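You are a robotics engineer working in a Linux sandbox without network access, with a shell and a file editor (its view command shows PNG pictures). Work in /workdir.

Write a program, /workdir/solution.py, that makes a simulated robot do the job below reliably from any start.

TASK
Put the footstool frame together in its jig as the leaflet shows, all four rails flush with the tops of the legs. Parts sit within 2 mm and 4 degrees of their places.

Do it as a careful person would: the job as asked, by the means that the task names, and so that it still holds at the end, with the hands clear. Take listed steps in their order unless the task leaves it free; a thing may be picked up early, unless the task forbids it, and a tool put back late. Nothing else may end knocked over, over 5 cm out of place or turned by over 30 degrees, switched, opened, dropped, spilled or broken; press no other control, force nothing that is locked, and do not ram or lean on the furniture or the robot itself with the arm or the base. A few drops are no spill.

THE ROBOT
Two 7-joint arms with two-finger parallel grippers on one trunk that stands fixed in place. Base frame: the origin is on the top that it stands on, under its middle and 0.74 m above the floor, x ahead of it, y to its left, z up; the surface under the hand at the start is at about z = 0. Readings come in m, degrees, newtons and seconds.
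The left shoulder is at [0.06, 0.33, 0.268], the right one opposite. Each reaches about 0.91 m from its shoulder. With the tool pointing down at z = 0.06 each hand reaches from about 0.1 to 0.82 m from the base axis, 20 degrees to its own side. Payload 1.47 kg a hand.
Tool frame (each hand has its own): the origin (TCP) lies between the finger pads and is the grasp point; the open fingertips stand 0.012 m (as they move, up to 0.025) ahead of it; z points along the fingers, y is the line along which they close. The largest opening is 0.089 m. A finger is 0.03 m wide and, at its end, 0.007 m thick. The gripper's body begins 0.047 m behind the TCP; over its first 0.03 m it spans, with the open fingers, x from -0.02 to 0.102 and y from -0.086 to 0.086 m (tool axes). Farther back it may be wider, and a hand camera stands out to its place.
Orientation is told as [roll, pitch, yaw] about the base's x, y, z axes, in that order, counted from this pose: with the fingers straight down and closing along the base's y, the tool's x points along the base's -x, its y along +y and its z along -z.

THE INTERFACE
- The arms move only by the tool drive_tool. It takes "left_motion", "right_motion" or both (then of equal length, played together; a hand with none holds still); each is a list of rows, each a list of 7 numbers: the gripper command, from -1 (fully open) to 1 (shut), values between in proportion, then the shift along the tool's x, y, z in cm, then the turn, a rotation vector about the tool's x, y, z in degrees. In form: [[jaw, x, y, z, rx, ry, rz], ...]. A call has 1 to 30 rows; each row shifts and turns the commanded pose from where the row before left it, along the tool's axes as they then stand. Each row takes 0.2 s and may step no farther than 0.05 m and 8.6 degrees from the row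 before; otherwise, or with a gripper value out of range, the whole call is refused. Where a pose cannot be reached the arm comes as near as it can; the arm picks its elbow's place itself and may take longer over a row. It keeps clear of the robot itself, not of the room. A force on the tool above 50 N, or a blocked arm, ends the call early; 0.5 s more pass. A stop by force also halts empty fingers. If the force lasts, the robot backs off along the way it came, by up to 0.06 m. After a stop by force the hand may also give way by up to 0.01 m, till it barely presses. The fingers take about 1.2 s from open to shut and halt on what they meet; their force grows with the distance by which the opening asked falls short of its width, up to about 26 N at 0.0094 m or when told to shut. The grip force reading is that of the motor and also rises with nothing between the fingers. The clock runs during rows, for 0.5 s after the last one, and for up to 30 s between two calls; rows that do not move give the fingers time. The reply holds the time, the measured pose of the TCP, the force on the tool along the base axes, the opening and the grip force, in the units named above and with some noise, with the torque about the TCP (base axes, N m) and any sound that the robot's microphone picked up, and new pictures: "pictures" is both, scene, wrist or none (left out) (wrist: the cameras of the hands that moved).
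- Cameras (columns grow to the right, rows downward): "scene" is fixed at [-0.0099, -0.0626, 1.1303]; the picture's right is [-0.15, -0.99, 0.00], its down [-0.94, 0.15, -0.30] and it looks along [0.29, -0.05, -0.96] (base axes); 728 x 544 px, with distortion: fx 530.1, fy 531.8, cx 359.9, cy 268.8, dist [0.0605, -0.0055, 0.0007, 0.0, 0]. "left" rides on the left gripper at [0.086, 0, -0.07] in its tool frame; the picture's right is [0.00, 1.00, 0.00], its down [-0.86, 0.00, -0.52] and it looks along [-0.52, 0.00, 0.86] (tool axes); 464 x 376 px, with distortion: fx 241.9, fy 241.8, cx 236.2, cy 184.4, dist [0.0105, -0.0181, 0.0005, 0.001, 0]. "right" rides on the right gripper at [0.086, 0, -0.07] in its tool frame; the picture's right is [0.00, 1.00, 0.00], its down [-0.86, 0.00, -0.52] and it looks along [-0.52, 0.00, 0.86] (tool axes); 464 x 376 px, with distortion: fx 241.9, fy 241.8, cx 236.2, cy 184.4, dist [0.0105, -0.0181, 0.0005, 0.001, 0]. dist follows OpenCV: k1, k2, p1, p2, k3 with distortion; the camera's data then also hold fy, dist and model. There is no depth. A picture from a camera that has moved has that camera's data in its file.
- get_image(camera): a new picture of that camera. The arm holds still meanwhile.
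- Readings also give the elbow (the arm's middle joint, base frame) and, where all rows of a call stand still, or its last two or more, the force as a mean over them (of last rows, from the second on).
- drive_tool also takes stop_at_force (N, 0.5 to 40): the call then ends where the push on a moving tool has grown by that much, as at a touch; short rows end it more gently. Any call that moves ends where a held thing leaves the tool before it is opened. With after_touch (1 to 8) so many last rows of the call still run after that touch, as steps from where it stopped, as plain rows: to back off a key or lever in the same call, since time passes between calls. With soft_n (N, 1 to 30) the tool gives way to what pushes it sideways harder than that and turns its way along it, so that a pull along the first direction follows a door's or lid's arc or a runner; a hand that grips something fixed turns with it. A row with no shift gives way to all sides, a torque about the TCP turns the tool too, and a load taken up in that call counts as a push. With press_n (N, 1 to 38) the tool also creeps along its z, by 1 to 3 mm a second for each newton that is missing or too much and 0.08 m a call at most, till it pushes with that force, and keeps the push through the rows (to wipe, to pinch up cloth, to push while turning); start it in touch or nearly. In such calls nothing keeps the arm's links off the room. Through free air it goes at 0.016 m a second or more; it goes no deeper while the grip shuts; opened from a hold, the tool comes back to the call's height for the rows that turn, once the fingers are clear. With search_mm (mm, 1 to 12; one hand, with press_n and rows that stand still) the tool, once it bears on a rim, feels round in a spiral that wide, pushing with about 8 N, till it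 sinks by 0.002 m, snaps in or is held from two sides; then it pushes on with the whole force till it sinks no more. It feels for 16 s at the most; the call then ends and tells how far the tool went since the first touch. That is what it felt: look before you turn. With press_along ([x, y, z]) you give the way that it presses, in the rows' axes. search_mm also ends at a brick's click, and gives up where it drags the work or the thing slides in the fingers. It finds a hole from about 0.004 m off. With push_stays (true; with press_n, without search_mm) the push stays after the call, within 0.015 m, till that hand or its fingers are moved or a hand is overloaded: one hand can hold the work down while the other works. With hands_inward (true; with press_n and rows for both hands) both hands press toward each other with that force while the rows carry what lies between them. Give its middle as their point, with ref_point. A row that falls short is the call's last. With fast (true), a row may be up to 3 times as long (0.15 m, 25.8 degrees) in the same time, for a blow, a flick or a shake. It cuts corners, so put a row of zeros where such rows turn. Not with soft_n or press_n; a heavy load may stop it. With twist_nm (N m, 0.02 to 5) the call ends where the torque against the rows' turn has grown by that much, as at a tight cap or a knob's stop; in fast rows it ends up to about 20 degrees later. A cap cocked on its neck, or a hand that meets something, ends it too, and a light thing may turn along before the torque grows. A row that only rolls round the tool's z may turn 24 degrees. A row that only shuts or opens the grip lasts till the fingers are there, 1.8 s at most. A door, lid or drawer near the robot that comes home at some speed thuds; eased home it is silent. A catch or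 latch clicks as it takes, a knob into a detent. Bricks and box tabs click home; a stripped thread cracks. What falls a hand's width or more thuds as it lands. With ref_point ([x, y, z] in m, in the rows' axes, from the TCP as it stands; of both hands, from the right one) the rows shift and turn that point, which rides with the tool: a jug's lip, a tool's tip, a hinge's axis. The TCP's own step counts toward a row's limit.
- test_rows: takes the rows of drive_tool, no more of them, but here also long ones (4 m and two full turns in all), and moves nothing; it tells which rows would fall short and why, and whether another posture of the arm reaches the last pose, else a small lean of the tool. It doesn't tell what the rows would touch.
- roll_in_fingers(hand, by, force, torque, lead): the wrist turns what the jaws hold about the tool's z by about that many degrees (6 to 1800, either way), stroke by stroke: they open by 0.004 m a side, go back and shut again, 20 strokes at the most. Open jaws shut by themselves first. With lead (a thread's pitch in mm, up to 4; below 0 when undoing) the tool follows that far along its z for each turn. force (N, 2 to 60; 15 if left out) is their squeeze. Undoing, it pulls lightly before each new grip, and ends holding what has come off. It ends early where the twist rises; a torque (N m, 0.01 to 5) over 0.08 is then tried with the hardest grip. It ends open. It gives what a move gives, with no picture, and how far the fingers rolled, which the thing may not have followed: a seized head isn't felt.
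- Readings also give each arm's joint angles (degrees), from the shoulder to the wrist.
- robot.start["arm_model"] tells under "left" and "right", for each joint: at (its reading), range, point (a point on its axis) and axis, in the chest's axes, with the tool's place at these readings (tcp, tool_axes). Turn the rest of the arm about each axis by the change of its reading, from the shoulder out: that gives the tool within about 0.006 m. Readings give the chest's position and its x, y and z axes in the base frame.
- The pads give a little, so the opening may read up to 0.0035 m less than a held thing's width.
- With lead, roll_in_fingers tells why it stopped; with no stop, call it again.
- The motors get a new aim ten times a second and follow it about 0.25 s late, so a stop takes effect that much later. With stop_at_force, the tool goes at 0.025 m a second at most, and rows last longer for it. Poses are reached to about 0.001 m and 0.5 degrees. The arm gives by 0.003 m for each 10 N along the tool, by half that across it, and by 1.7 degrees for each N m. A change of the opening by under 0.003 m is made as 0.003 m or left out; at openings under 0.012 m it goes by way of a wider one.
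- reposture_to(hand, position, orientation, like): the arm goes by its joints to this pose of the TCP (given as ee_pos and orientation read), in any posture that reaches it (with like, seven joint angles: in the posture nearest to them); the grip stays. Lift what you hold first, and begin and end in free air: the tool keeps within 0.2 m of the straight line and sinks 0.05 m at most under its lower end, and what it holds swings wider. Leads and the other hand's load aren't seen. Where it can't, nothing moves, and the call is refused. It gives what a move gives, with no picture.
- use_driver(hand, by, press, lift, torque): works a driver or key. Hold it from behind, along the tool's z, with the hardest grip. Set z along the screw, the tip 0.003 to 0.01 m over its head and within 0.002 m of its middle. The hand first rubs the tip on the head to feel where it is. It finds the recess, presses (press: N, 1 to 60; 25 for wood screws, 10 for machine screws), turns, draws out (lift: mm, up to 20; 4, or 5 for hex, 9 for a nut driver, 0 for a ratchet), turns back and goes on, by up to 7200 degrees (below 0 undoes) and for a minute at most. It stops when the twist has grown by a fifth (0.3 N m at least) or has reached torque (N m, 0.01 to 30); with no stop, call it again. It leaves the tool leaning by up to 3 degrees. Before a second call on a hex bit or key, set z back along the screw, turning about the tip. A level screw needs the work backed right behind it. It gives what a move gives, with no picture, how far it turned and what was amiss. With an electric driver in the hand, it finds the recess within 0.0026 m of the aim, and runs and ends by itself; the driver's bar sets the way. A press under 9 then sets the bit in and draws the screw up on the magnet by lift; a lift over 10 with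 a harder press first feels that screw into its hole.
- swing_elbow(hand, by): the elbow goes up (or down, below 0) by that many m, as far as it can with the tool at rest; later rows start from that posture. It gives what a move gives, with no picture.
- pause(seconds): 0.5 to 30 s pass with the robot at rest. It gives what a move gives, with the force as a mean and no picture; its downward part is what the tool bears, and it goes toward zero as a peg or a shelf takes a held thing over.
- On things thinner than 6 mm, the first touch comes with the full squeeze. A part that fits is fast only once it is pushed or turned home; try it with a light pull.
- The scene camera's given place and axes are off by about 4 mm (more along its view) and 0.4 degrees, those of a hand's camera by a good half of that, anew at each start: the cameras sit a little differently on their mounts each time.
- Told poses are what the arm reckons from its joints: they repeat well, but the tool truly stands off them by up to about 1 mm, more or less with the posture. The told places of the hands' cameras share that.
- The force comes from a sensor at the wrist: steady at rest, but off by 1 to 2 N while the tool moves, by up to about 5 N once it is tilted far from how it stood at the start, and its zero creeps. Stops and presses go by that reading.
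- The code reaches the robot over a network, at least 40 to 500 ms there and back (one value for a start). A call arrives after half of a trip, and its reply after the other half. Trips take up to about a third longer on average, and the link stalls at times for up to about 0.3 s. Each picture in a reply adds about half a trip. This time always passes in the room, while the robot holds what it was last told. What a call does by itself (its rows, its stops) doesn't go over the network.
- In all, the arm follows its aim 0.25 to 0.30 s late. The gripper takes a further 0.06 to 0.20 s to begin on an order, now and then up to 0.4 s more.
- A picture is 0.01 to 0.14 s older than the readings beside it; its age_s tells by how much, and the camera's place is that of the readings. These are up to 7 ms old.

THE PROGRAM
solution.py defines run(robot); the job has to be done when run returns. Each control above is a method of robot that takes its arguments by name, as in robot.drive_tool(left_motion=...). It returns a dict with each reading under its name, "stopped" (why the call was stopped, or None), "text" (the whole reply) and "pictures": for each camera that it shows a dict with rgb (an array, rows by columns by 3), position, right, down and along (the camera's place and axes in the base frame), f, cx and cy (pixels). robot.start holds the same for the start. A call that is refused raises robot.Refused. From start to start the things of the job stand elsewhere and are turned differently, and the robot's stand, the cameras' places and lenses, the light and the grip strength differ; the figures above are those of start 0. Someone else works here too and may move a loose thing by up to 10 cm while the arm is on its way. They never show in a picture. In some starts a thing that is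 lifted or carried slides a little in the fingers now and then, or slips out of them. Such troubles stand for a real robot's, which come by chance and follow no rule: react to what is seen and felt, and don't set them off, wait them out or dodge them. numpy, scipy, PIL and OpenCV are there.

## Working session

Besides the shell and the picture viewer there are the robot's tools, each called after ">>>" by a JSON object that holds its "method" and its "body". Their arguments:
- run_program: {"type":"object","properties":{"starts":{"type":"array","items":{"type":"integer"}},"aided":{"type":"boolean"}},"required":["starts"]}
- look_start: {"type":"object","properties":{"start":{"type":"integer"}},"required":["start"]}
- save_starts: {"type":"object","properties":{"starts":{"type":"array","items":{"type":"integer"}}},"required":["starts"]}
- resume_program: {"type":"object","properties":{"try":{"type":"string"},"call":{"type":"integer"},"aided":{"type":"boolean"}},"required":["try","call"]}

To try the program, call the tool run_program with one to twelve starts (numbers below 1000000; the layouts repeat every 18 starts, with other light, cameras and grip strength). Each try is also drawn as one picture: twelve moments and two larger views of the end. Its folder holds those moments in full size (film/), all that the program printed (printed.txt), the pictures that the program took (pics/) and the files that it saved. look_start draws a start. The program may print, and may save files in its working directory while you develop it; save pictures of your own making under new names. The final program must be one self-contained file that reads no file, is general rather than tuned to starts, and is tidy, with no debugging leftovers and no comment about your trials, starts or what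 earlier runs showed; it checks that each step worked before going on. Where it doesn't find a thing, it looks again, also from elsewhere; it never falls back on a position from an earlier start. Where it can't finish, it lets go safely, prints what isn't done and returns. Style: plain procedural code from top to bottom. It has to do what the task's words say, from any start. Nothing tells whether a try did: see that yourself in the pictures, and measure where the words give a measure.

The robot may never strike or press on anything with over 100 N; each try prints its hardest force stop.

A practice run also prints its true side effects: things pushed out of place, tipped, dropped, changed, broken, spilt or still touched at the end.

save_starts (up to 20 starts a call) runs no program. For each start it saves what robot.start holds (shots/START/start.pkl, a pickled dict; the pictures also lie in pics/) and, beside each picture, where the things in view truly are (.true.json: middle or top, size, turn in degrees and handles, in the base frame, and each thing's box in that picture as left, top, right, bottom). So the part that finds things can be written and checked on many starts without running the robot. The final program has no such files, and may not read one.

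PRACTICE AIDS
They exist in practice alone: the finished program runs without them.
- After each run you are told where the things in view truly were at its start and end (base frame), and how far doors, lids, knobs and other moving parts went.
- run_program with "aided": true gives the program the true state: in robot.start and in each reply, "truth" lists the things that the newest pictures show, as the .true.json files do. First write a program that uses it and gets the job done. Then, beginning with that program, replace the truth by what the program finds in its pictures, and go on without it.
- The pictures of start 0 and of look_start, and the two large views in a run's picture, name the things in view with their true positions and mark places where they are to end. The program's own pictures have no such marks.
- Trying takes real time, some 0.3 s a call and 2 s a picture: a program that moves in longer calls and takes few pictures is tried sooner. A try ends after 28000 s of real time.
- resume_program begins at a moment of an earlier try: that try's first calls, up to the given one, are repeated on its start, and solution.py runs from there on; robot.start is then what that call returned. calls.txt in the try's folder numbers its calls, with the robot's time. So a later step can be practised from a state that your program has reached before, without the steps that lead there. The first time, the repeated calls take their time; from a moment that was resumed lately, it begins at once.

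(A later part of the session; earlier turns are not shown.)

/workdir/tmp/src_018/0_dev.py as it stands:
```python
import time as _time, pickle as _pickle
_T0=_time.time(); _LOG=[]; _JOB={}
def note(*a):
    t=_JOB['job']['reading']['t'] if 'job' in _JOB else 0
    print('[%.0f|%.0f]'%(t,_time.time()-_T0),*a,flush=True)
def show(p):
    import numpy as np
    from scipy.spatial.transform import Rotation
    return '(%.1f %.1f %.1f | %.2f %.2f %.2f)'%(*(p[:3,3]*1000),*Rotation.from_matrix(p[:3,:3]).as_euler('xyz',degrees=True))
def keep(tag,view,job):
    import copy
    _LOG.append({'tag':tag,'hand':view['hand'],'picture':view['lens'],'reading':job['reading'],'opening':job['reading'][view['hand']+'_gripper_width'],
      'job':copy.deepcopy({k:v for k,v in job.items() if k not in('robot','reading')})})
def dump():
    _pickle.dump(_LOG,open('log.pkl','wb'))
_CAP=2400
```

```bash
cd /workdir; wc -l src/*.py; cat src/0_dev.py src/1_base.py src/2_arm.py
```

```text
   18 src/0_dev.py
  191 src/1_base.py
  422 src/2_arm.py
  463 src/3_vision.py
  252 src/4_plan.py
  511 src/5_task.py
   18 src/t_survey.py
 1875 total
import time as _time, pickle as _pickle
_T0=_time.time(); _LOG=[]; _JOB={}; _NOTES=[]
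def note(*a):
    t=_JOB['job']['reading']['t'] if 'job' in _JOB else 0
    _NOTES.append(' '.join(['[%.0f]'%t,*map(str,a)]))
    if 'job' not in _JOB: print(*a)
def show(p):
    import numpy as np
    from scipy.spatial.transform import Rotation
    return '(%.1f %.1f %.1f | %.2f %.2f %.2f)'%(*(p[:3,3]*1000),*Rotation.from_matrix(p[:3,:3]).as_euler('xyz',degrees=True))
def keep(tag,view,job,reply):
    import copy
    _LOG.append({'tag':tag,'hand':view['hand'],'picture':view['lens'],'reading':job['reading'],'opening':job['reading'][view['hand']+'_gripper_width'],
      'truth':reply.get('truth'),'job':copy.deepcopy({k:v for k,v in job.items() if k not in('robot','reading')})})
def dump():
    _pickle.dump(_LOG,open('log.pkl','wb'));open('notes.txt','w').write('\n'.join(_NOTES)+'\n')
    print({k:sum(k in n for n in _NOTES) for k in ('MOVE','FAILED','DROPPED','TAP','CAP')},round(_time.time()-_T0))
_CAP=2700
"""Assemble the footstool frame: legs into the jig, then the long rails, then the short rails.

Lengths are in metres, poses are 4x4 matrices in the base frame. Everything is found with the
hand cameras by fitting the edges of box models to the pictures.
"""
import itertools

import cv2
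import numpy as np
from scipy import fft, ndimage
from scipy.spatial.transform import Rotation

HANDS = ("left", "right")
X, Y, Z = np.eye(3)

LEG_WIDTH, LEG_HEIGHT, SLOT = 0.040, 0.150, 0.0131
RAIL_THICK, RAIL_HEIGHT = 0.012, 0.036
RAIL_LENGTH = {"long": 0.274, "short": 0.214}
NOTCH_AT = {"long": 0.105, "short": 0.075}
JIG_TOP, POCKET_FLOOR, POCKET = 0.026, 0.012, 0.0412
FRAME_TOP = POCKET_FLOOR + LEG_HEIGHT
COUNT = {"leg": 4, "long": 2, "short": 2}
TABLE = np.array([[-0.06, -0.8], [0.78, 0.8]])
NAMES = {"leg": "legs", "long": "long rails", "short": "short rails"}


# ---------------------------------------------------------------- poses and shapes

def shift(x=0.0, y=0.0, z=0.0):
    pose = np.eye(4)
    pose[:3, 3] = x, y, z
    return pose


def turn(axis, degrees):
    pose = np.eye(4)
    pose[:3, :3] = Rotation.from_rotvec(np.asarray(axis) * degrees, degrees=True).as_matrix()
    return pose


def twist(values):
    """A small shift in metres and turn in degrees as a pose."""
    pose = shift(*values[:3])
    pose[:3, :3] = Rotation.from_rotvec(values[3:6], degrees=True).as_matrix()
    return pose


def inv(pose):
    return np.linalg.inv(pose)


def moved(pose, points):
    """The points in the parent frame of a pose, or of each pose of a stack."""
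    return points @ np.swapaxes(pose[..., :3, :3], -1, -2) + pose[..., None, :3, 3]


def raised(pose, by):
    return shift(z=by) @ pose


def heading(pose):
    return np.degrees(np.arctan2(pose[1, 0], pose[0, 0]))


def rotation_between(a, b):
    """Rotation vector in degrees from pose a to pose b, in the axes of a."""
    return Rotation.from_matrix(a[:3, :3].T @ b[:3, :3]).as_rotvec(degrees=True)


def apart(a, b):
    """Distance and angle in degrees between two poses."""
    return np.linalg.norm(a[:3, 3] - b[:3, 3]), np.linalg.norm(rotation_between(a, b))


def close(a, b, distance, degrees):
    return bool(np.all(np.less(apart(a, b), (distance, degrees))))


def squared(pose):
    """The pose turned about its origin by the least that brings one of its axes upright."""
    up = pose[:3, np.abs(pose[2, :3]).argmax()]
    level = pose.copy()
    level[:3, :3] = Rotation.align_vectors(Z[None], np.sign(up[2]) * up[None])[0].as_matrix() @ pose[:3, :3]
    return level


def between(a, b, step, degrees):
    """Evenly spaced poses after a, up to and including b."""
    distance, angle = apart(a, b)
    count = max(1, int(np.ceil(max(distance / step, angle / degrees) - 1e-6)))
    share = np.arange(1, count + 1)[:, None] / count
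    poses = np.tile(np.eye(4), (count, 1, 1))
    poses[:, :3, :3] = a[:3, :3] @ Rotation.from_rotvec(share * rotation_between(a, b), degrees=True).as_matrix()
    poses[:, :3, 3] = a[:3, 3] + share * (b[:3, 3] - a[:3, 3])
    return poses


DOWN = turn(Y, 180)


def box(xs, ys, zs):
    return np.sort(np.array([xs, ys, zs], float).T, axis=0)


def inside(boxes, points):
    points = points[..., None, :]
    return ((points > boxes[:, 0]) & (points < boxes[:, 1])).all(-1).any(-1)


def skin(boxes, spacing):
    """Points on the surface of a union of boxes."""
    points = []
    for low, high in boxes:
        axes = [np.linspace(a, b, int(np.ceil((b - a) / spacing)) + 1) for a, b in zip(low, high)]
        points.append(np.stack(np.meshgrid(*axes), -1).reshape(-1, 3))
    points = np.vstack(points)
    return points[~inside(boxes + [[[1e-5], [-1e-5]]], points)]


def make_shape(boxes, spacing):
    """A union of boxes with sample points along its edges."""
    boxes = np.array(boxes)
    cuts = [np.unique(boxes[:, :, k].round(6)) for k in range(3)]
    points, tangents, outwards, edges = [], [], [], []
    for k in range(3):
        u, v = (k + 1) % 3, (k + 2) % 3
        corners = np.array([a * np.eye(3)[u] + b * np.eye(3)[v] for a in (-1, 1) for b in (-1, 1)])
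        for (start, end), a, b in itertools.product(zip(cuts[k], cuts[k][1:]), cuts[u], cuts[v]):
            middle = np.zeros(3)
            middle[[k, u, v]] = (start + end) / 2, a, b
            filled = inside(boxes, middle + 1e-4 * corners)
            if filled.sum() in (1, 3):
                count = max(4, int((end - start) / spacing))
                for along in np.linspace(start + 0.002, end - 0.002, count):
                    middle[k] = along
                    points.append(middle.copy())
                    tangents.append(np.eye(3)[k])
                    outwards.append(-corners[filled].sum(0))
                    edges.append((k, a, b))
    bounds = np.array([boxes[:, 0].min(0), boxes[:, 1].max(0)])
    return {"boxes": boxes, "bounds": bounds, "points": np.array(points), "tangents": np.array(tangents),
            "outwards": np.array(outwards), "edge": np.unique(edges, axis=0, return_inverse=True)[1].ravel()}


def leg_shape():
    side, top = LEG_WIDTH / 2, LEG_HEIGHT / 2
    prongs = [box((a * SLOT / 2, a * side), (b * SLOT / 2, b * side), (-top, top)) for a in (-1, 1) for b in (-1, 1)]
    return make_shape([box((-side, side), (-side, side), (-top, top - RAIL_HEIGHT))] + prongs, 0.005)


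def rail_shape(kind):
    """A rail as it sits in the frame: long ones with the notches up, short ones with them down."""
    end, notch, top = RAIL_LENGTH[kind] / 2, NOTCH_AT[kind], RAIL_HEIGHT / 2
    thick = (-RAIL_THICK / 2, RAIL_THICK / 2)
    spine = box((-end, end), thick, (0, -top if kind == "long" else top))
    spans = [(-end, -notch - SLOT / 2), (SLOT / 2 - notch, notch - SLOT / 2), (notch + SLOT / 2, end)]
    return make_shape([spine] + [box(span, thick, (-top, top)) for span in spans], 0.005)


def jig_shape():
    def strips(end, pocket):
        return [(-end, -pocket - POCKET / 2), (POCKET / 2 - pocket, pocket - POCKET / 2), (pocket + POCKET / 2, end)]
    xs, ys = (-0.12, 0.12), (-0.15, 0.15)
    boxes = [box(xs, ys, (0, POCKET_FLOOR))]
    boxes += [box(strip, ys, (0, JIG_TOP)) for strip in strips(0.12, NOTCH_AT["short"])]
    boxes += [box(xs, strip, (0, JIG_TOP)) for strip in strips(0.15, NOTCH_AT["long"])]
    return make_shape(boxes, 0.005)


SHAPES = {"leg": leg_shape(), "long": rail_shape("long"), "short": rail_shape("short"), "jig": jig_shape(),
          "leaflet": make_shape([box((0, 0.003), (-0.21, 0.21), (0, 0.305))], 0.01)}
LEAFLET_LEAN = 30
LEAFLET_FOOT = box((0, 0.19), (-0.21, 0.21), (-0.005, 0.0))


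def fingertip(opening):
    """How far the fingertips stand ahead of the TCP."""
    return np.sqrt(0.055 ** 2 - (opening / 2 - 0.0095) ** 2) - 0.030


def finger_boxes(opening):
    tip, pad = fingertip(opening), opening / 2
    sections = [(0.015, 0.0, 0.007, 0.0, 0.009), (0.015, 0.0, 0.013, 0.009, 0.045),
                (0.019, -0.001, 0.022, 0.045, 0.058), (0.019, -0.006, 0.046, 0.058, 0.095)]
    return np.array([box((-half, half), (side * (pad + near), side * (pad + far)), (tip - low, tip - high))
                     for side in (-1, 1) for half, near, far, low, high in sections])


PALM = np.array([box((-0.030, 0.030), (-0.052, 0.052), (-0.080, -0.047)),
                 box((-0.055, 0.045), (-0.055, 0.055), (-0.150, -0.080)),
                 box((0.040, 0.104), (-0.015, 0.015), (-0.125, -0.052))])


# ---------------------------------------------------------------- kinematics

def arm_model(start, hand):
    """Joint axes and tool pose of an arm with all joints at zero."""
    model, chest = start["arm_model"][hand], shift(*start["chest position"])
    back, points, axes = np.eye(4), [], []
    for angle, point, axis in zip(model["at"], np.array(model["point"]), np.array(model["axis"])):
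        axis = axis / np.linalg.norm(axis)
        points.append(moved(chest @ back, point[None])[0])
        axes.append(back[:3, :3] @ axis)
        back = back @ shift(*point) @ turn(axis, -angle) @ shift(*-point)
    tool = shift(*model["tcp"])
    tool[:3, :3] = Rotation.from_matrix(np.transpose(model["tool_axes"])).as_matrix()
    return {"points": np.array(points), "axes": np.array(axes), "tool": chest @ back @ tool,
            "limits": np.radians(model["range"]) + np.radians([2, -2])}


def forward(arm, joints):
    """Tool poses, joint points and joint axes for a stack of joint vectors."""
    link = np.tile(np.eye(4), (len(joints), 1, 1))
    points, axes = [], []
    for angle, point, axis in zip(joints.T[:, :, None, None], arm["points"], arm["axes"]):
        points.append(link[:, :3, :3] @ point + link[:, :3, 3])
        axes.append(link[:, :3, :3] @ axis)
        cross = np.cross(np.eye(3), axis)
        step = np.zeros_like(link)
        step[:, :3, :3] = np.eye(3) + np.sin(angle) * cross + (1 - np.cos(angle)) * (cross @ cross)
        step[:, :3, 3] = point - step[:, :3, :3] @ point
        step[:, 3, 3] = 1
        link = link @ step
    return link @ arm["tool"], np.stack(points, 1), np.stack(axes, 1)


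def postures(arm, poses, seeds=None):
    """Elbow-up joint angles for a stack of tool poses, and which of the poses they reach."""
    poses = np.array(poses)
    if seeds is None:
        wrist = poses[:, :3, 3] - 0.2 * poses[:, :3, 2] - arm["points"][0]
        seeds = np.tile([0.0, -0.2, 0.0, 2.1, 0.0, 1.2, 0.0], (len(poses), 1))
        seeds[:, 0] = np.arctan2(wrist[:, 1], wrist[:, 0]) * np.sign(arm["axes"][0, 2])
        tool, _, axes = forward(arm, seeds)
        off = Rotation.from_matrix(poses[:, :3, :3] @ np.swapaxes(tool[:, :3, :3], 1, 2)).as_rotvec()
        seeds[:, 6] = (off * axes[:, 6]).sum(1)
    joints = np.array(seeds, float)
    ease = np.array([1, 1, 0.05, 1, 1, 1, 1])
    for _ in range(40):
        tool, points, axes = forward(arm, joints)
        off = Rotation.from_matrix(poses[:, :3, :3] @ np.swapaxes(tool[:, :3, :3], 1, 2)).as_rotvec()
        error = np.hstack([poses[:, :3, 3] - tool[:, :3, 3], 0.3 * off])
        reached = np.abs(error).max(1) < 3e-4
        if reached.all():
            break
        slopes = np.concatenate([np.cross(axes, tool[:, None, :3, 3] - points), 0.3 * axes], 2) * ease[:, None]
        step = ease * (slopes @ np.linalg.solve(np.swapaxes(slopes, 1, 2) @ slopes + 1e-4 * np.eye(6),
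                                                error[..., None]))[..., 0]
        step /= np.maximum(1, np.abs(step).max(1, keepdims=True) / 0.3)
        joints = np.clip(joints + step, *arm["limits"].T)
    return joints, reached


def arm_balls(arm, joints):
    """Centres of the balls that cover an arm from its foot to its hand, for a stack of joint vectors."""
    tool, points, axes = forward(arm, joints)
    shoulder, upper, elbow, wrist, flange = (points[:, k] for k in (0, 2, 3, 5, 6))
    tip, ahead, beside, camera = (tool[:, :3, k] for k in (3, 2, 1, 0))
    sticks = [(shoulder * [1, 1, 0.1], shoulder, 6), (shoulder - 0.07 * axes[:, 1], shoulder + 0.07 * axes[:, 1], 4),
              (shoulder, upper, 6), (elbow - 0.06 * axes[:, 3], elbow + 0.06 * axes[:, 3], 3),
              (elbow, wrist - 0.1 * axes[:, 4] * np.sign(arm["axes"][4, 2]), 6),
              (wrist - 0.05 * axes[:, 5], wrist + 0.05 * axes[:, 5], 3), (flange - 0.09 * ahead, flange, 3),
              (tip - 0.09 * ahead - 0.03 * beside, tip - 0.09 * ahead + 0.03 * beside, 2),
              (tip - 0.09 * ahead + 0.06 * camera, tip - 0.025 * ahead, 2)]
    return np.concatenate([np.linspace(a, b, count, axis=1) for a, b, count in sticks], 1)


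BALL = 0.052
CLEARANCE, RELIEF_CELL = 0.03, 0.005
SHARES = np.linspace(0, 1, 41)
BASE_BALLS, HAND_BALLS = 10, -4


# ---------------------------------------------------------------- clearance

def distance_to_box(points, bounds):
    over = np.maximum(bounds[0] - points, points - bounds[1])
    return np.linalg.norm(np.maximum(over, 0), axis=-1) + np.minimum(over.max(-1), 0)


STAND = [(np.eye(4), box((-0.12, 0.09), (-0.04, 0.04), (0.06, 0.12))),
         (np.eye(4), box((-0.05, 0.05), (-0.05, 0.05), (0.0, 0.07))),
         (shift(z=0.1) @ turn(Y, -10), box((-0.08, 0.025), (-0.04, 0.04), (0.0, 0.9)))]


def things(job, skip=()):
    """Pose and bounds of everything on the table except the parts to skip; what is not found yet gets ample room."""
    if job["jig"] is None:
        return [(np.eye(4), box((0.2, 0.8), (-0.8, 0.8), (0.0, 0.22)))]
    found = [(job["jig"], SHAPES["jig"]["bounds"])]
    if job["leaflet"] is None:
        found.append((job["jig"], box((0.22, 0.5), (-0.4, 0.4), (0.0, 0.27))))
    else:
        found.append((job["leaflet"], SHAPES["leaflet"]["bounds"]))
        found.append((job["leaflet"] @ turn(Y, -LEAFLET_LEAN), LEAFLET_FOOT))
    return found + [(part["pose"], SHAPES[part["kind"]]["bounds"]) for part in job["parts"]
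                    if part["state"] != "held" and not any(part is other for other in skip)]


def obstacles(job, skip=()):
    feet = [(shift(*arm["points"][0, :2]), box((-0.1, 0.06), (-0.06, 0.06), (0, 0.012))) for arm in job["arms"].values()]
    return STAND + feet + things(job, skip)


def hand_points(opening):
    fingers = finger_boxes(opening)
    return np.vstack([skin(fingers[[0, 1, 4, 5]], 0.008), skin(fingers[[2, 3, 6, 7]], 0.014), skin(PALM, 0.025)])


def load_points(kind, grip):
    return moved(grip, skin(SHAPES[kind]["bounds"][None], 0.012))


def room_for_points(job, hand, poses, points, skip=()):
    """For each tool pose, the least distance from points riding on the tool to the things around."""
    other = other_hand(hand)
    arm, joints = job["arms"][other], joints_of(job, other)[None]
    bodies = [(shift(*ball), np.zeros((2, 3)), BALL) for ball in arm_balls(arm, joints)[0, :HAND_BALLS]]
    bodies += [(forward(arm, joints)[0][0], bounds, 0.003) for bounds in (*PALM, *finger_boxes(opening_of(job, other)))]
    bodies += [(pose, bounds, 0.0) for pose, bounds in obstacles(job, skip)]
    cloud = moved(np.array(poses), points)
    room = cloud[..., 2].min(1) + 0.004
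    centre, radius = cloud.mean(1), np.linalg.norm(points - points.mean(0), axis=1).max()
    for pose, bounds, margin in bodies:
        near = distance_to_box(moved(inv(pose), centre), bounds) < radius + margin + 0.04
        if near.any():
            room[near] = np.minimum(room[near], distance_to_box(moved(inv(pose), cloud[near]), bounds).min(1) - margin)
    return room


def room_for_arm(job, hand, joints, points):
    """For each joint vector, the least room around the links, and between the tool's points and the arm's base."""
    arm, other = job["arms"][hand], other_hand(hand)
    balls = arm_balls(arm, joints)
    links = balls[:, BASE_BALLS:HAND_BALLS]
    room = links[..., 2].min(1) - BALL
    for pose, bounds in obstacles(job):
        room = np.minimum(room, distance_to_box(moved(inv(pose), links), bounds).min(1) - BALL)
    others = arm_balls(job["arms"][other], joints_of(job, other)[None])[0]
    room = np.minimum(room, np.linalg.norm(links[:, :, None] - others, axis=3).min((1, 2)) - 2 * BALL - 0.01)
    cloud = moved(forward(arm, joints)[0], points[::3])
    own = np.linalg.norm(cloud[:, :, None] - balls[:, None, :BASE_BALLS], axis=3).min((1, 2)) - BALL
    return np.minimum(room, own)


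def riders(job, hand):
    """Points of the hand as it is now, and of what it holds."""
    points = hand_points(max(opening_of(job, hand), 0.01))
    load = job["load"][hand]
    return points if load is None else np.vstack([points, load_points(load["kind"], load["grip"])])


def polyline(poses, step=0.015, degrees=6):
    return np.concatenate([[poses[0]]] + [between(a, b, step, degrees) for a, b in zip(poses, poses[1:])])


def relief(job, hand):
    """For each cell of the table, the height that a hand and its load have to keep over it: with a narrow berth
    round things, and with a wide one."""
    heights = np.zeros(np.ceil((TABLE[1] - TABLE[0]) / RELIEF_CELL).astype(int), np.float32)
    for pose, bounds in things(job, [job["load"][hand]]):
        points = moved(pose, skin(bounds[None], 0.008))
        np.maximum.at(heights, cells_of(points, heights), points[:, 2])
    heights = [cv2.dilate(heights, cv2.getStructuringElement(cv2.MORPH_ELLIPSE, (size, size))) for size in (3, 9)]
    return np.maximum(heights, FRAME_TOP if job["load"][hand] is None else 0) + CLEARANCE


def cells_of(points, heights):
    cells = ((points[..., :2] - TABLE[0]) / RELIEF_CELL).astype(int).clip(0, np.subtract(heights.shape[-2:], 1))
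    return cells[..., 0], cells[..., 1]


def least_level(heights, ways, points):
    """How high the TCP has to be along ways for the points on the tool to stay over the relief. Near the ends of
    a way the narrow berth will do."""
    cloud, places = moved(ways, points), ways[..., :2, 3]
    wide = np.minimum(*(np.linalg.norm(places - places[..., [k], :], axis=-1) for k in (0, -1))) > 0.04
    return ways[..., 2, 3] + (heights[(wide[..., None].astype(int), *cells_of(cloud, heights))] - cloud[..., 2]).max(-1)


def ways_across(job, hand, start, goal, points):
    """Lines of poses from over the start to over the goal, the best first. An empty hand goes over everything;
    a load is carried low and level, round tall things rather than over them."""
    arm, load, heights = job["arms"][hand], job["load"][hand], relief(job, hand)
    ends = np.array([start, goal])
    ends[:, 2, 3] = np.maximum(ends[:, 2, 3], least_level(heights, ends, points))
    joints, reached = postures(arm, ends)
    if not reached.all():
        return []
    swing = forward(arm, np.linspace(joints[0], joints[1], len(SHARES)))[0]
    swing[[0, -1]] = ends
    straight = swing.copy()
    straight[:, :3, 3] = np.linspace(ends[0, :3, 3], ends[1, :3, 3], len(SHARES))
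    ways = np.array([straight, swing])
    if load is None:
        ways[..., 2, 3] = np.maximum(straight[:, 2, 3], humped(least_level(heights, ways, points)))
        return ways
    ways = np.concatenate([ways, bent_ways(straight)])
    ways[..., 2, 3] = np.maximum(ends[:, 2, 3].min(), humped(least_level(heights, ways, points[::3])))
    ways[:, [0, -1]] = ends
    cloud = moved(ways, moved(load["grip"], skin(SHAPES[load["kind"]]["bounds"][None], 0.05)))
    lengths = np.linalg.norm(np.diff(cloud, axis=1), axis=3).max(2)
    gaps = [distance_to_box(moved(inv(pose), cloud), bounds) for pose, bounds in STAND]
    gaps += [np.linalg.norm(cloud[..., :2] - one["points"][0, :2], axis=3) - 0.075 for one in job["arms"].values()]
    crowding = np.maximum(0, 0.02 - np.min(gaps, axis=(0, 3))).sum(1)
    order = np.argsort((lengths * (0.04 + cloud[:, 1:, :, 2].min(2))).sum(1) + crowding)
    return ways[list(dict.fromkeys([*order[:6], *order[6:60:15], 0, 1]))]


def bent_ways(way):
    """Variants of a way that bend aside and do their turn, about the vertical, early, late or throughout."""
    turns = Rotation.from_matrix(way[:, :3, :3])
    yaw = (turns[1:] * turns[:-1].inv()).as_rotvec()[:, 2].sum()
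    whole = (turns[-1] * turns[0].inv()).as_quat()
    yaw += (2 * np.arctan2(whole[2], whole[3]) - yaw + np.pi) % (2 * np.pi) - np.pi
    tilt = (Rotation.from_rotvec(-yaw * Z) * turns[-1] * turns[0].inv()).as_rotvec()
    bends = np.column_stack([3 * SHARES * (1 - SHARES) ** 2, 3 * SHARES ** 2 * (1 - SHARES)])
    ways = np.array([way] * 400)
    ways[:, :, :2, 3] += bends @ np.random.default_rng(0).normal(0, 0.13, (len(ways), 2, 2))
    for k, (begin, end) in enumerate(((0, 1), (0, 0.5), (0.2, 0.7), (0.5, 1))):
        done = np.clip((SHARES[:, None] - begin) / (end - begin), 0, 1)
        ways[k::4, :, :3, :3] = (Rotation.from_rotvec(done * yaw * Z) * Rotation.from_rotvec(done * tilt) * turns[0]).as_matrix()
    return ways


def humped(levels):
    """The lowest profiles over these levels that rise once and fall once."""
    levels = ndimage.maximum_filter1d(levels, 3)
    return np.minimum(np.maximum.accumulate(levels, -1), np.maximum.accumulate(levels[..., ::-1], -1)[..., ::-1])


def plan_route(job, hand, start, goal):
    """Waypoints to the goal: up as little as needed, across, and down. None if there is no clear way."""
    arm, points, skip = job["arms"][hand], riders(job, hand), [job["load"][hand]]
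    end_room = room_for_points(job, hand, [start, goal], points, skip)
    end_room = np.minimum(np.minimum(end_room, 0.02) * 0.6, [end_room[0], np.inf]) - 0.001
    ways = list(ways_across(job, hand, start, goal, points))
    if np.linalg.norm((start - goal)[:2, 3]) < 0.03 and apart(start, goal)[1] < 10:
        level = max(start[2, 3], goal[2, 3])
        ways.insert(0, np.array([raised(pose, level - pose[2, 3]) for pose in (start, goal)]))
    for more, way in itertools.product((0.0, 0.03, 0.07, 0.12, 0.19, 0.28), ways):
        across = list(raised(way, more))
        path = polyline([start] + across + [goal])
        from_ends = np.linalg.norm(path[:, None, :2, 3] - [start[:2, 3], goal[:2, 3]], axis=2)
        wanted = np.minimum(0.012, (end_room + 0.3 * from_ends).min(1))
        if (room_for_points(job, hand, path, points, skip) < wanted).any():
            continue
        along, reached = postures(arm, path[::2])
        if reached.all() and np.abs(np.diff(along, axis=0)).max(initial=0) < 0.8 \
                and room_for_arm(job, hand, along, points).min() > 0.004:
            return thinned(across) + [goal]
    return None


def thinned(poses):
    """The poses of a line without those that lie on the straight way between their neighbours."""
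    kept, first = [poses[0]], 0
    for last in range(2, len(poses)):
        line = between(poses[first], poses[last], 0.002, 1)
        if not all(close(line[np.abs(line - pose).sum((1, 2)).argmin()], pose, 0.003, 2) for pose in poses[first + 1:last]):
            first = last - 1
            kept.append(poses[first])
    return kept + [poses[-1]]


# ---------------------------------------------------------------- moving

def other_hand(hand):
    return HANDS[hand == "left"]


def tool_of(job, hand):
    pose = shift(*job["reading"][hand + "_ee_pos"])
    pose[:3, :3] = Rotation.from_euler("xyz", job["reading"][hand + "_orientation"], degrees=True).as_matrix()
    return pose @ DOWN


def joints_of(job, hand):
    return np.radians(job["reading"][hand + "_joint angles"])


def opening_of(job, hand):
    return job["reading"][hand + "_gripper_width"]


def force_of(job, hand):
    return np.array(job["reading"][hand + "_wrist_force"])


def rows_along(path, jaw):
    return [[float(value) for value in (jaw, *100 * (inv(a) @ b)[:3, 3], *rotation_between(a, b))]
            for a, b in zip(path, path[1:])]


def take_reading(job, hand, reply, path):
    """Keep the reply to a move and work out where on its path the commanded pose is; returns whether it arrived."""
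    job["reading"] = reply
    tool, aim = tool_of(job, hand), path[-1]
    arrived = not reply["stopped"] and close(tool, aim, 0.004, 1.5)
    if not arrived:
        note('not arrived', hand, np.round(apart(tool, aim), 4), reply["stopped"])  # dev
        line = polyline(path, 0.0005, 1)
        aim = line[np.linalg.norm(line[:, :3, 3] - tool[:3, 3], axis=1).argmin()]
    drift = np.append((inv(aim) @ tool)[:3, 3], rotation_between(aim, tool))
    job["aim"][hand] = aim @ twist(0.3 * drift) if arrived or close(tool, aim, 0.0012, 0.5) else tool
    return arrived


def drive(job, hand, waypoints, step=0.04, degrees=7.0, **options):
    """Move the tool through the waypoints; returns whether it arrived."""
    poses = [job["aim"][hand]]
    for waypoint in waypoints:
        if waypoint is waypoints[-1] or not close(poses[-1], waypoint, 0.002, 0.5):
            poses += list(between(poses[-1], waypoint, step, degrees))
    for first in range(1, len(poses), 30):
        path = [job["aim"][hand]] + poses[first:first + 30]
        reply = job["robot"].drive_tool(**{hand + "_motion": rows_along(path, job["jaw"][hand])}, **options)
        if not take_reading(job, hand, reply, path):
            return False
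    return True


def nudge(job, hand, change):
    """Make a small change of pose. The arm leaves out very small moves, so it is made on a short way up and down."""
    goal = change @ job["aim"][hand]
    return drive(job, hand, [raised(goal, 0.003), goal], step=0.001, degrees=1, stop_at_force=5)


def in_reach(job, hand, waypoints):
    """Ask the robot whether it can follow the waypoints from where it stands."""
    rows = rows_along(polyline([job["aim"][hand]] + list(waypoints), 0.5, 90), job["jaw"][hand])
    try:
        text = job["robot"].test_rows(**{hand + "_motion": rows[:30]})["text"]
        if "short" in text: note('out of reach', hand, text)  # dev
        return "short" not in text
    except job["robot"].Refused:
        return False


def set_jaw(job, hand, opening):
    """Open the fingers to a width; an opening of zero grips."""
    job["jaw"][hand] = float(np.clip(1 - 2 * opening / 0.0888, -1, 1))
    job["reading"] = job["robot"].drive_tool(**{hand + "_motion": [[job["jaw"][hand], 0, 0, 0, 0, 0, 0]]})


def reposture(job, hand, goal):
    """Go by the joints to the elbow-up posture for a pose; both ends must be high in free air."""
    joints, reached = postures(job["arms"][hand], [goal])
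    if not reached[0]:
        return False
    orientation = Rotation.from_matrix((goal @ DOWN)[:3, :3]).as_euler("xyz", degrees=True)
    try:
        reply = job["robot"].reposture_to(hand=hand, position=goal[:3, 3].tolist(), orientation=orientation.tolist(),
                                          like=np.degrees(joints[0]).tolist())
    except job["robot"].Refused:
        return False
    return take_reading(job, hand, reply, [goal])


def ease_elbow(job, hand):
    """Bring the elbow back up to the posture that the plans reckon with, the tool staying where it is."""
    if abs(np.degrees(joints_of(job, hand)[2])) > 15:
        before = np.degrees(joints_of(job, hand))  # dev
        try:
            take_reading(job, hand, job["robot"].swing_elbow(hand=hand, by=0.1), [job["aim"][hand]])
        except job["robot"].Refused:
            pass
        note('elbow', before, np.degrees(joints_of(job, hand)), np.round(apart(tool_of(job, hand), job["aim"][hand]), 4))  # dev


def follow_route(job, hand, goal):
    route = plan_route(job, hand, job["aim"][hand], goal)
    step = 0.04 if job["load"][hand] is None else 0.025
    if route is None: note('no route', hand, show(job["aim"][hand]), show(goal))  # dev
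    if route is None or not in_reach(job, hand, route[:-1]) or not drive(job, hand, route[:-1], step):
        return False
    ease_elbow(job, hand)
    return close(route[-2], goal, 1e-4, 0.01) or in_reach(job, hand, [goal]) and drive(job, hand, [goal], step)


def side_step(job, hand):
    """Move a load level, out from under whatever keeps it from rising; returns whether there was need and room."""
    start, points = job["aim"][hand], riders(job, hand)
    asides = [turn(Z, yaw)[:2, 0] * distance for distance in (0.0, 0.025, 0.05, 0.08) for yaw in range(0, 360, 30)]
    ways = [polyline([start, shift(*aside) @ start, shift(*aside, 0.12) @ start])[1:] for aside in asides]
    rooms = np.array([room_for_points(job, hand, way, points, [job["load"][hand]]).min() for way in ways])
    best = (np.minimum(rooms, 0.015) - 0.05 * np.linalg.norm(asides, axis=1)).argmax()
    note('side step', asides[best], rooms[0], rooms[best])  # dev
    return rooms[best] > max(0.002, rooms[0]) and drive(job, hand, [shift(*asides[best]) @ start], step=0.005, stop_at_force=6)


def travel(job, hand, goal):
    """Go to a pose clear of everything known, if need be by way of a place high in front; returns whether it arrived."""
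    if follow_route(job, hand, goal):
        return True
    if not job["reading"]["stopped"] and job["load"][hand] and side_step(job, hand) and follow_route(job, hand, goal):
        return True
    if job["reading"]["stopped"]:
        return False
    for swing, spin in itertools.product((20, -20), (0, 90, -90)):
        hub = pose_by_base(job, hand, swing, 0.36, 0.42, spin)
        note('hub', hand, swing, spin)  # dev
        if plan_route(job, hand, hub, goal) is not None and follow_route(job, hand, hub):
            return follow_route(job, hand, goal)
    return False


def pose_by_base(job, hand, swing, radius, height, spin=0.0, lean=0.0):
    """A tool pose told from the arm's own base; swing is toward the other arm, spin 0 has the camera outermost."""
    base = job["arms"][hand]["points"][0]
    inward = -np.sign(base[1])
    return (shift(*base[:2]) @ turn(Z, inward * swing) @ shift(radius, 0, height) @ turn(Z, 180 + inward * spin)
            @ turn(Y, lean) @ DOWN)
```

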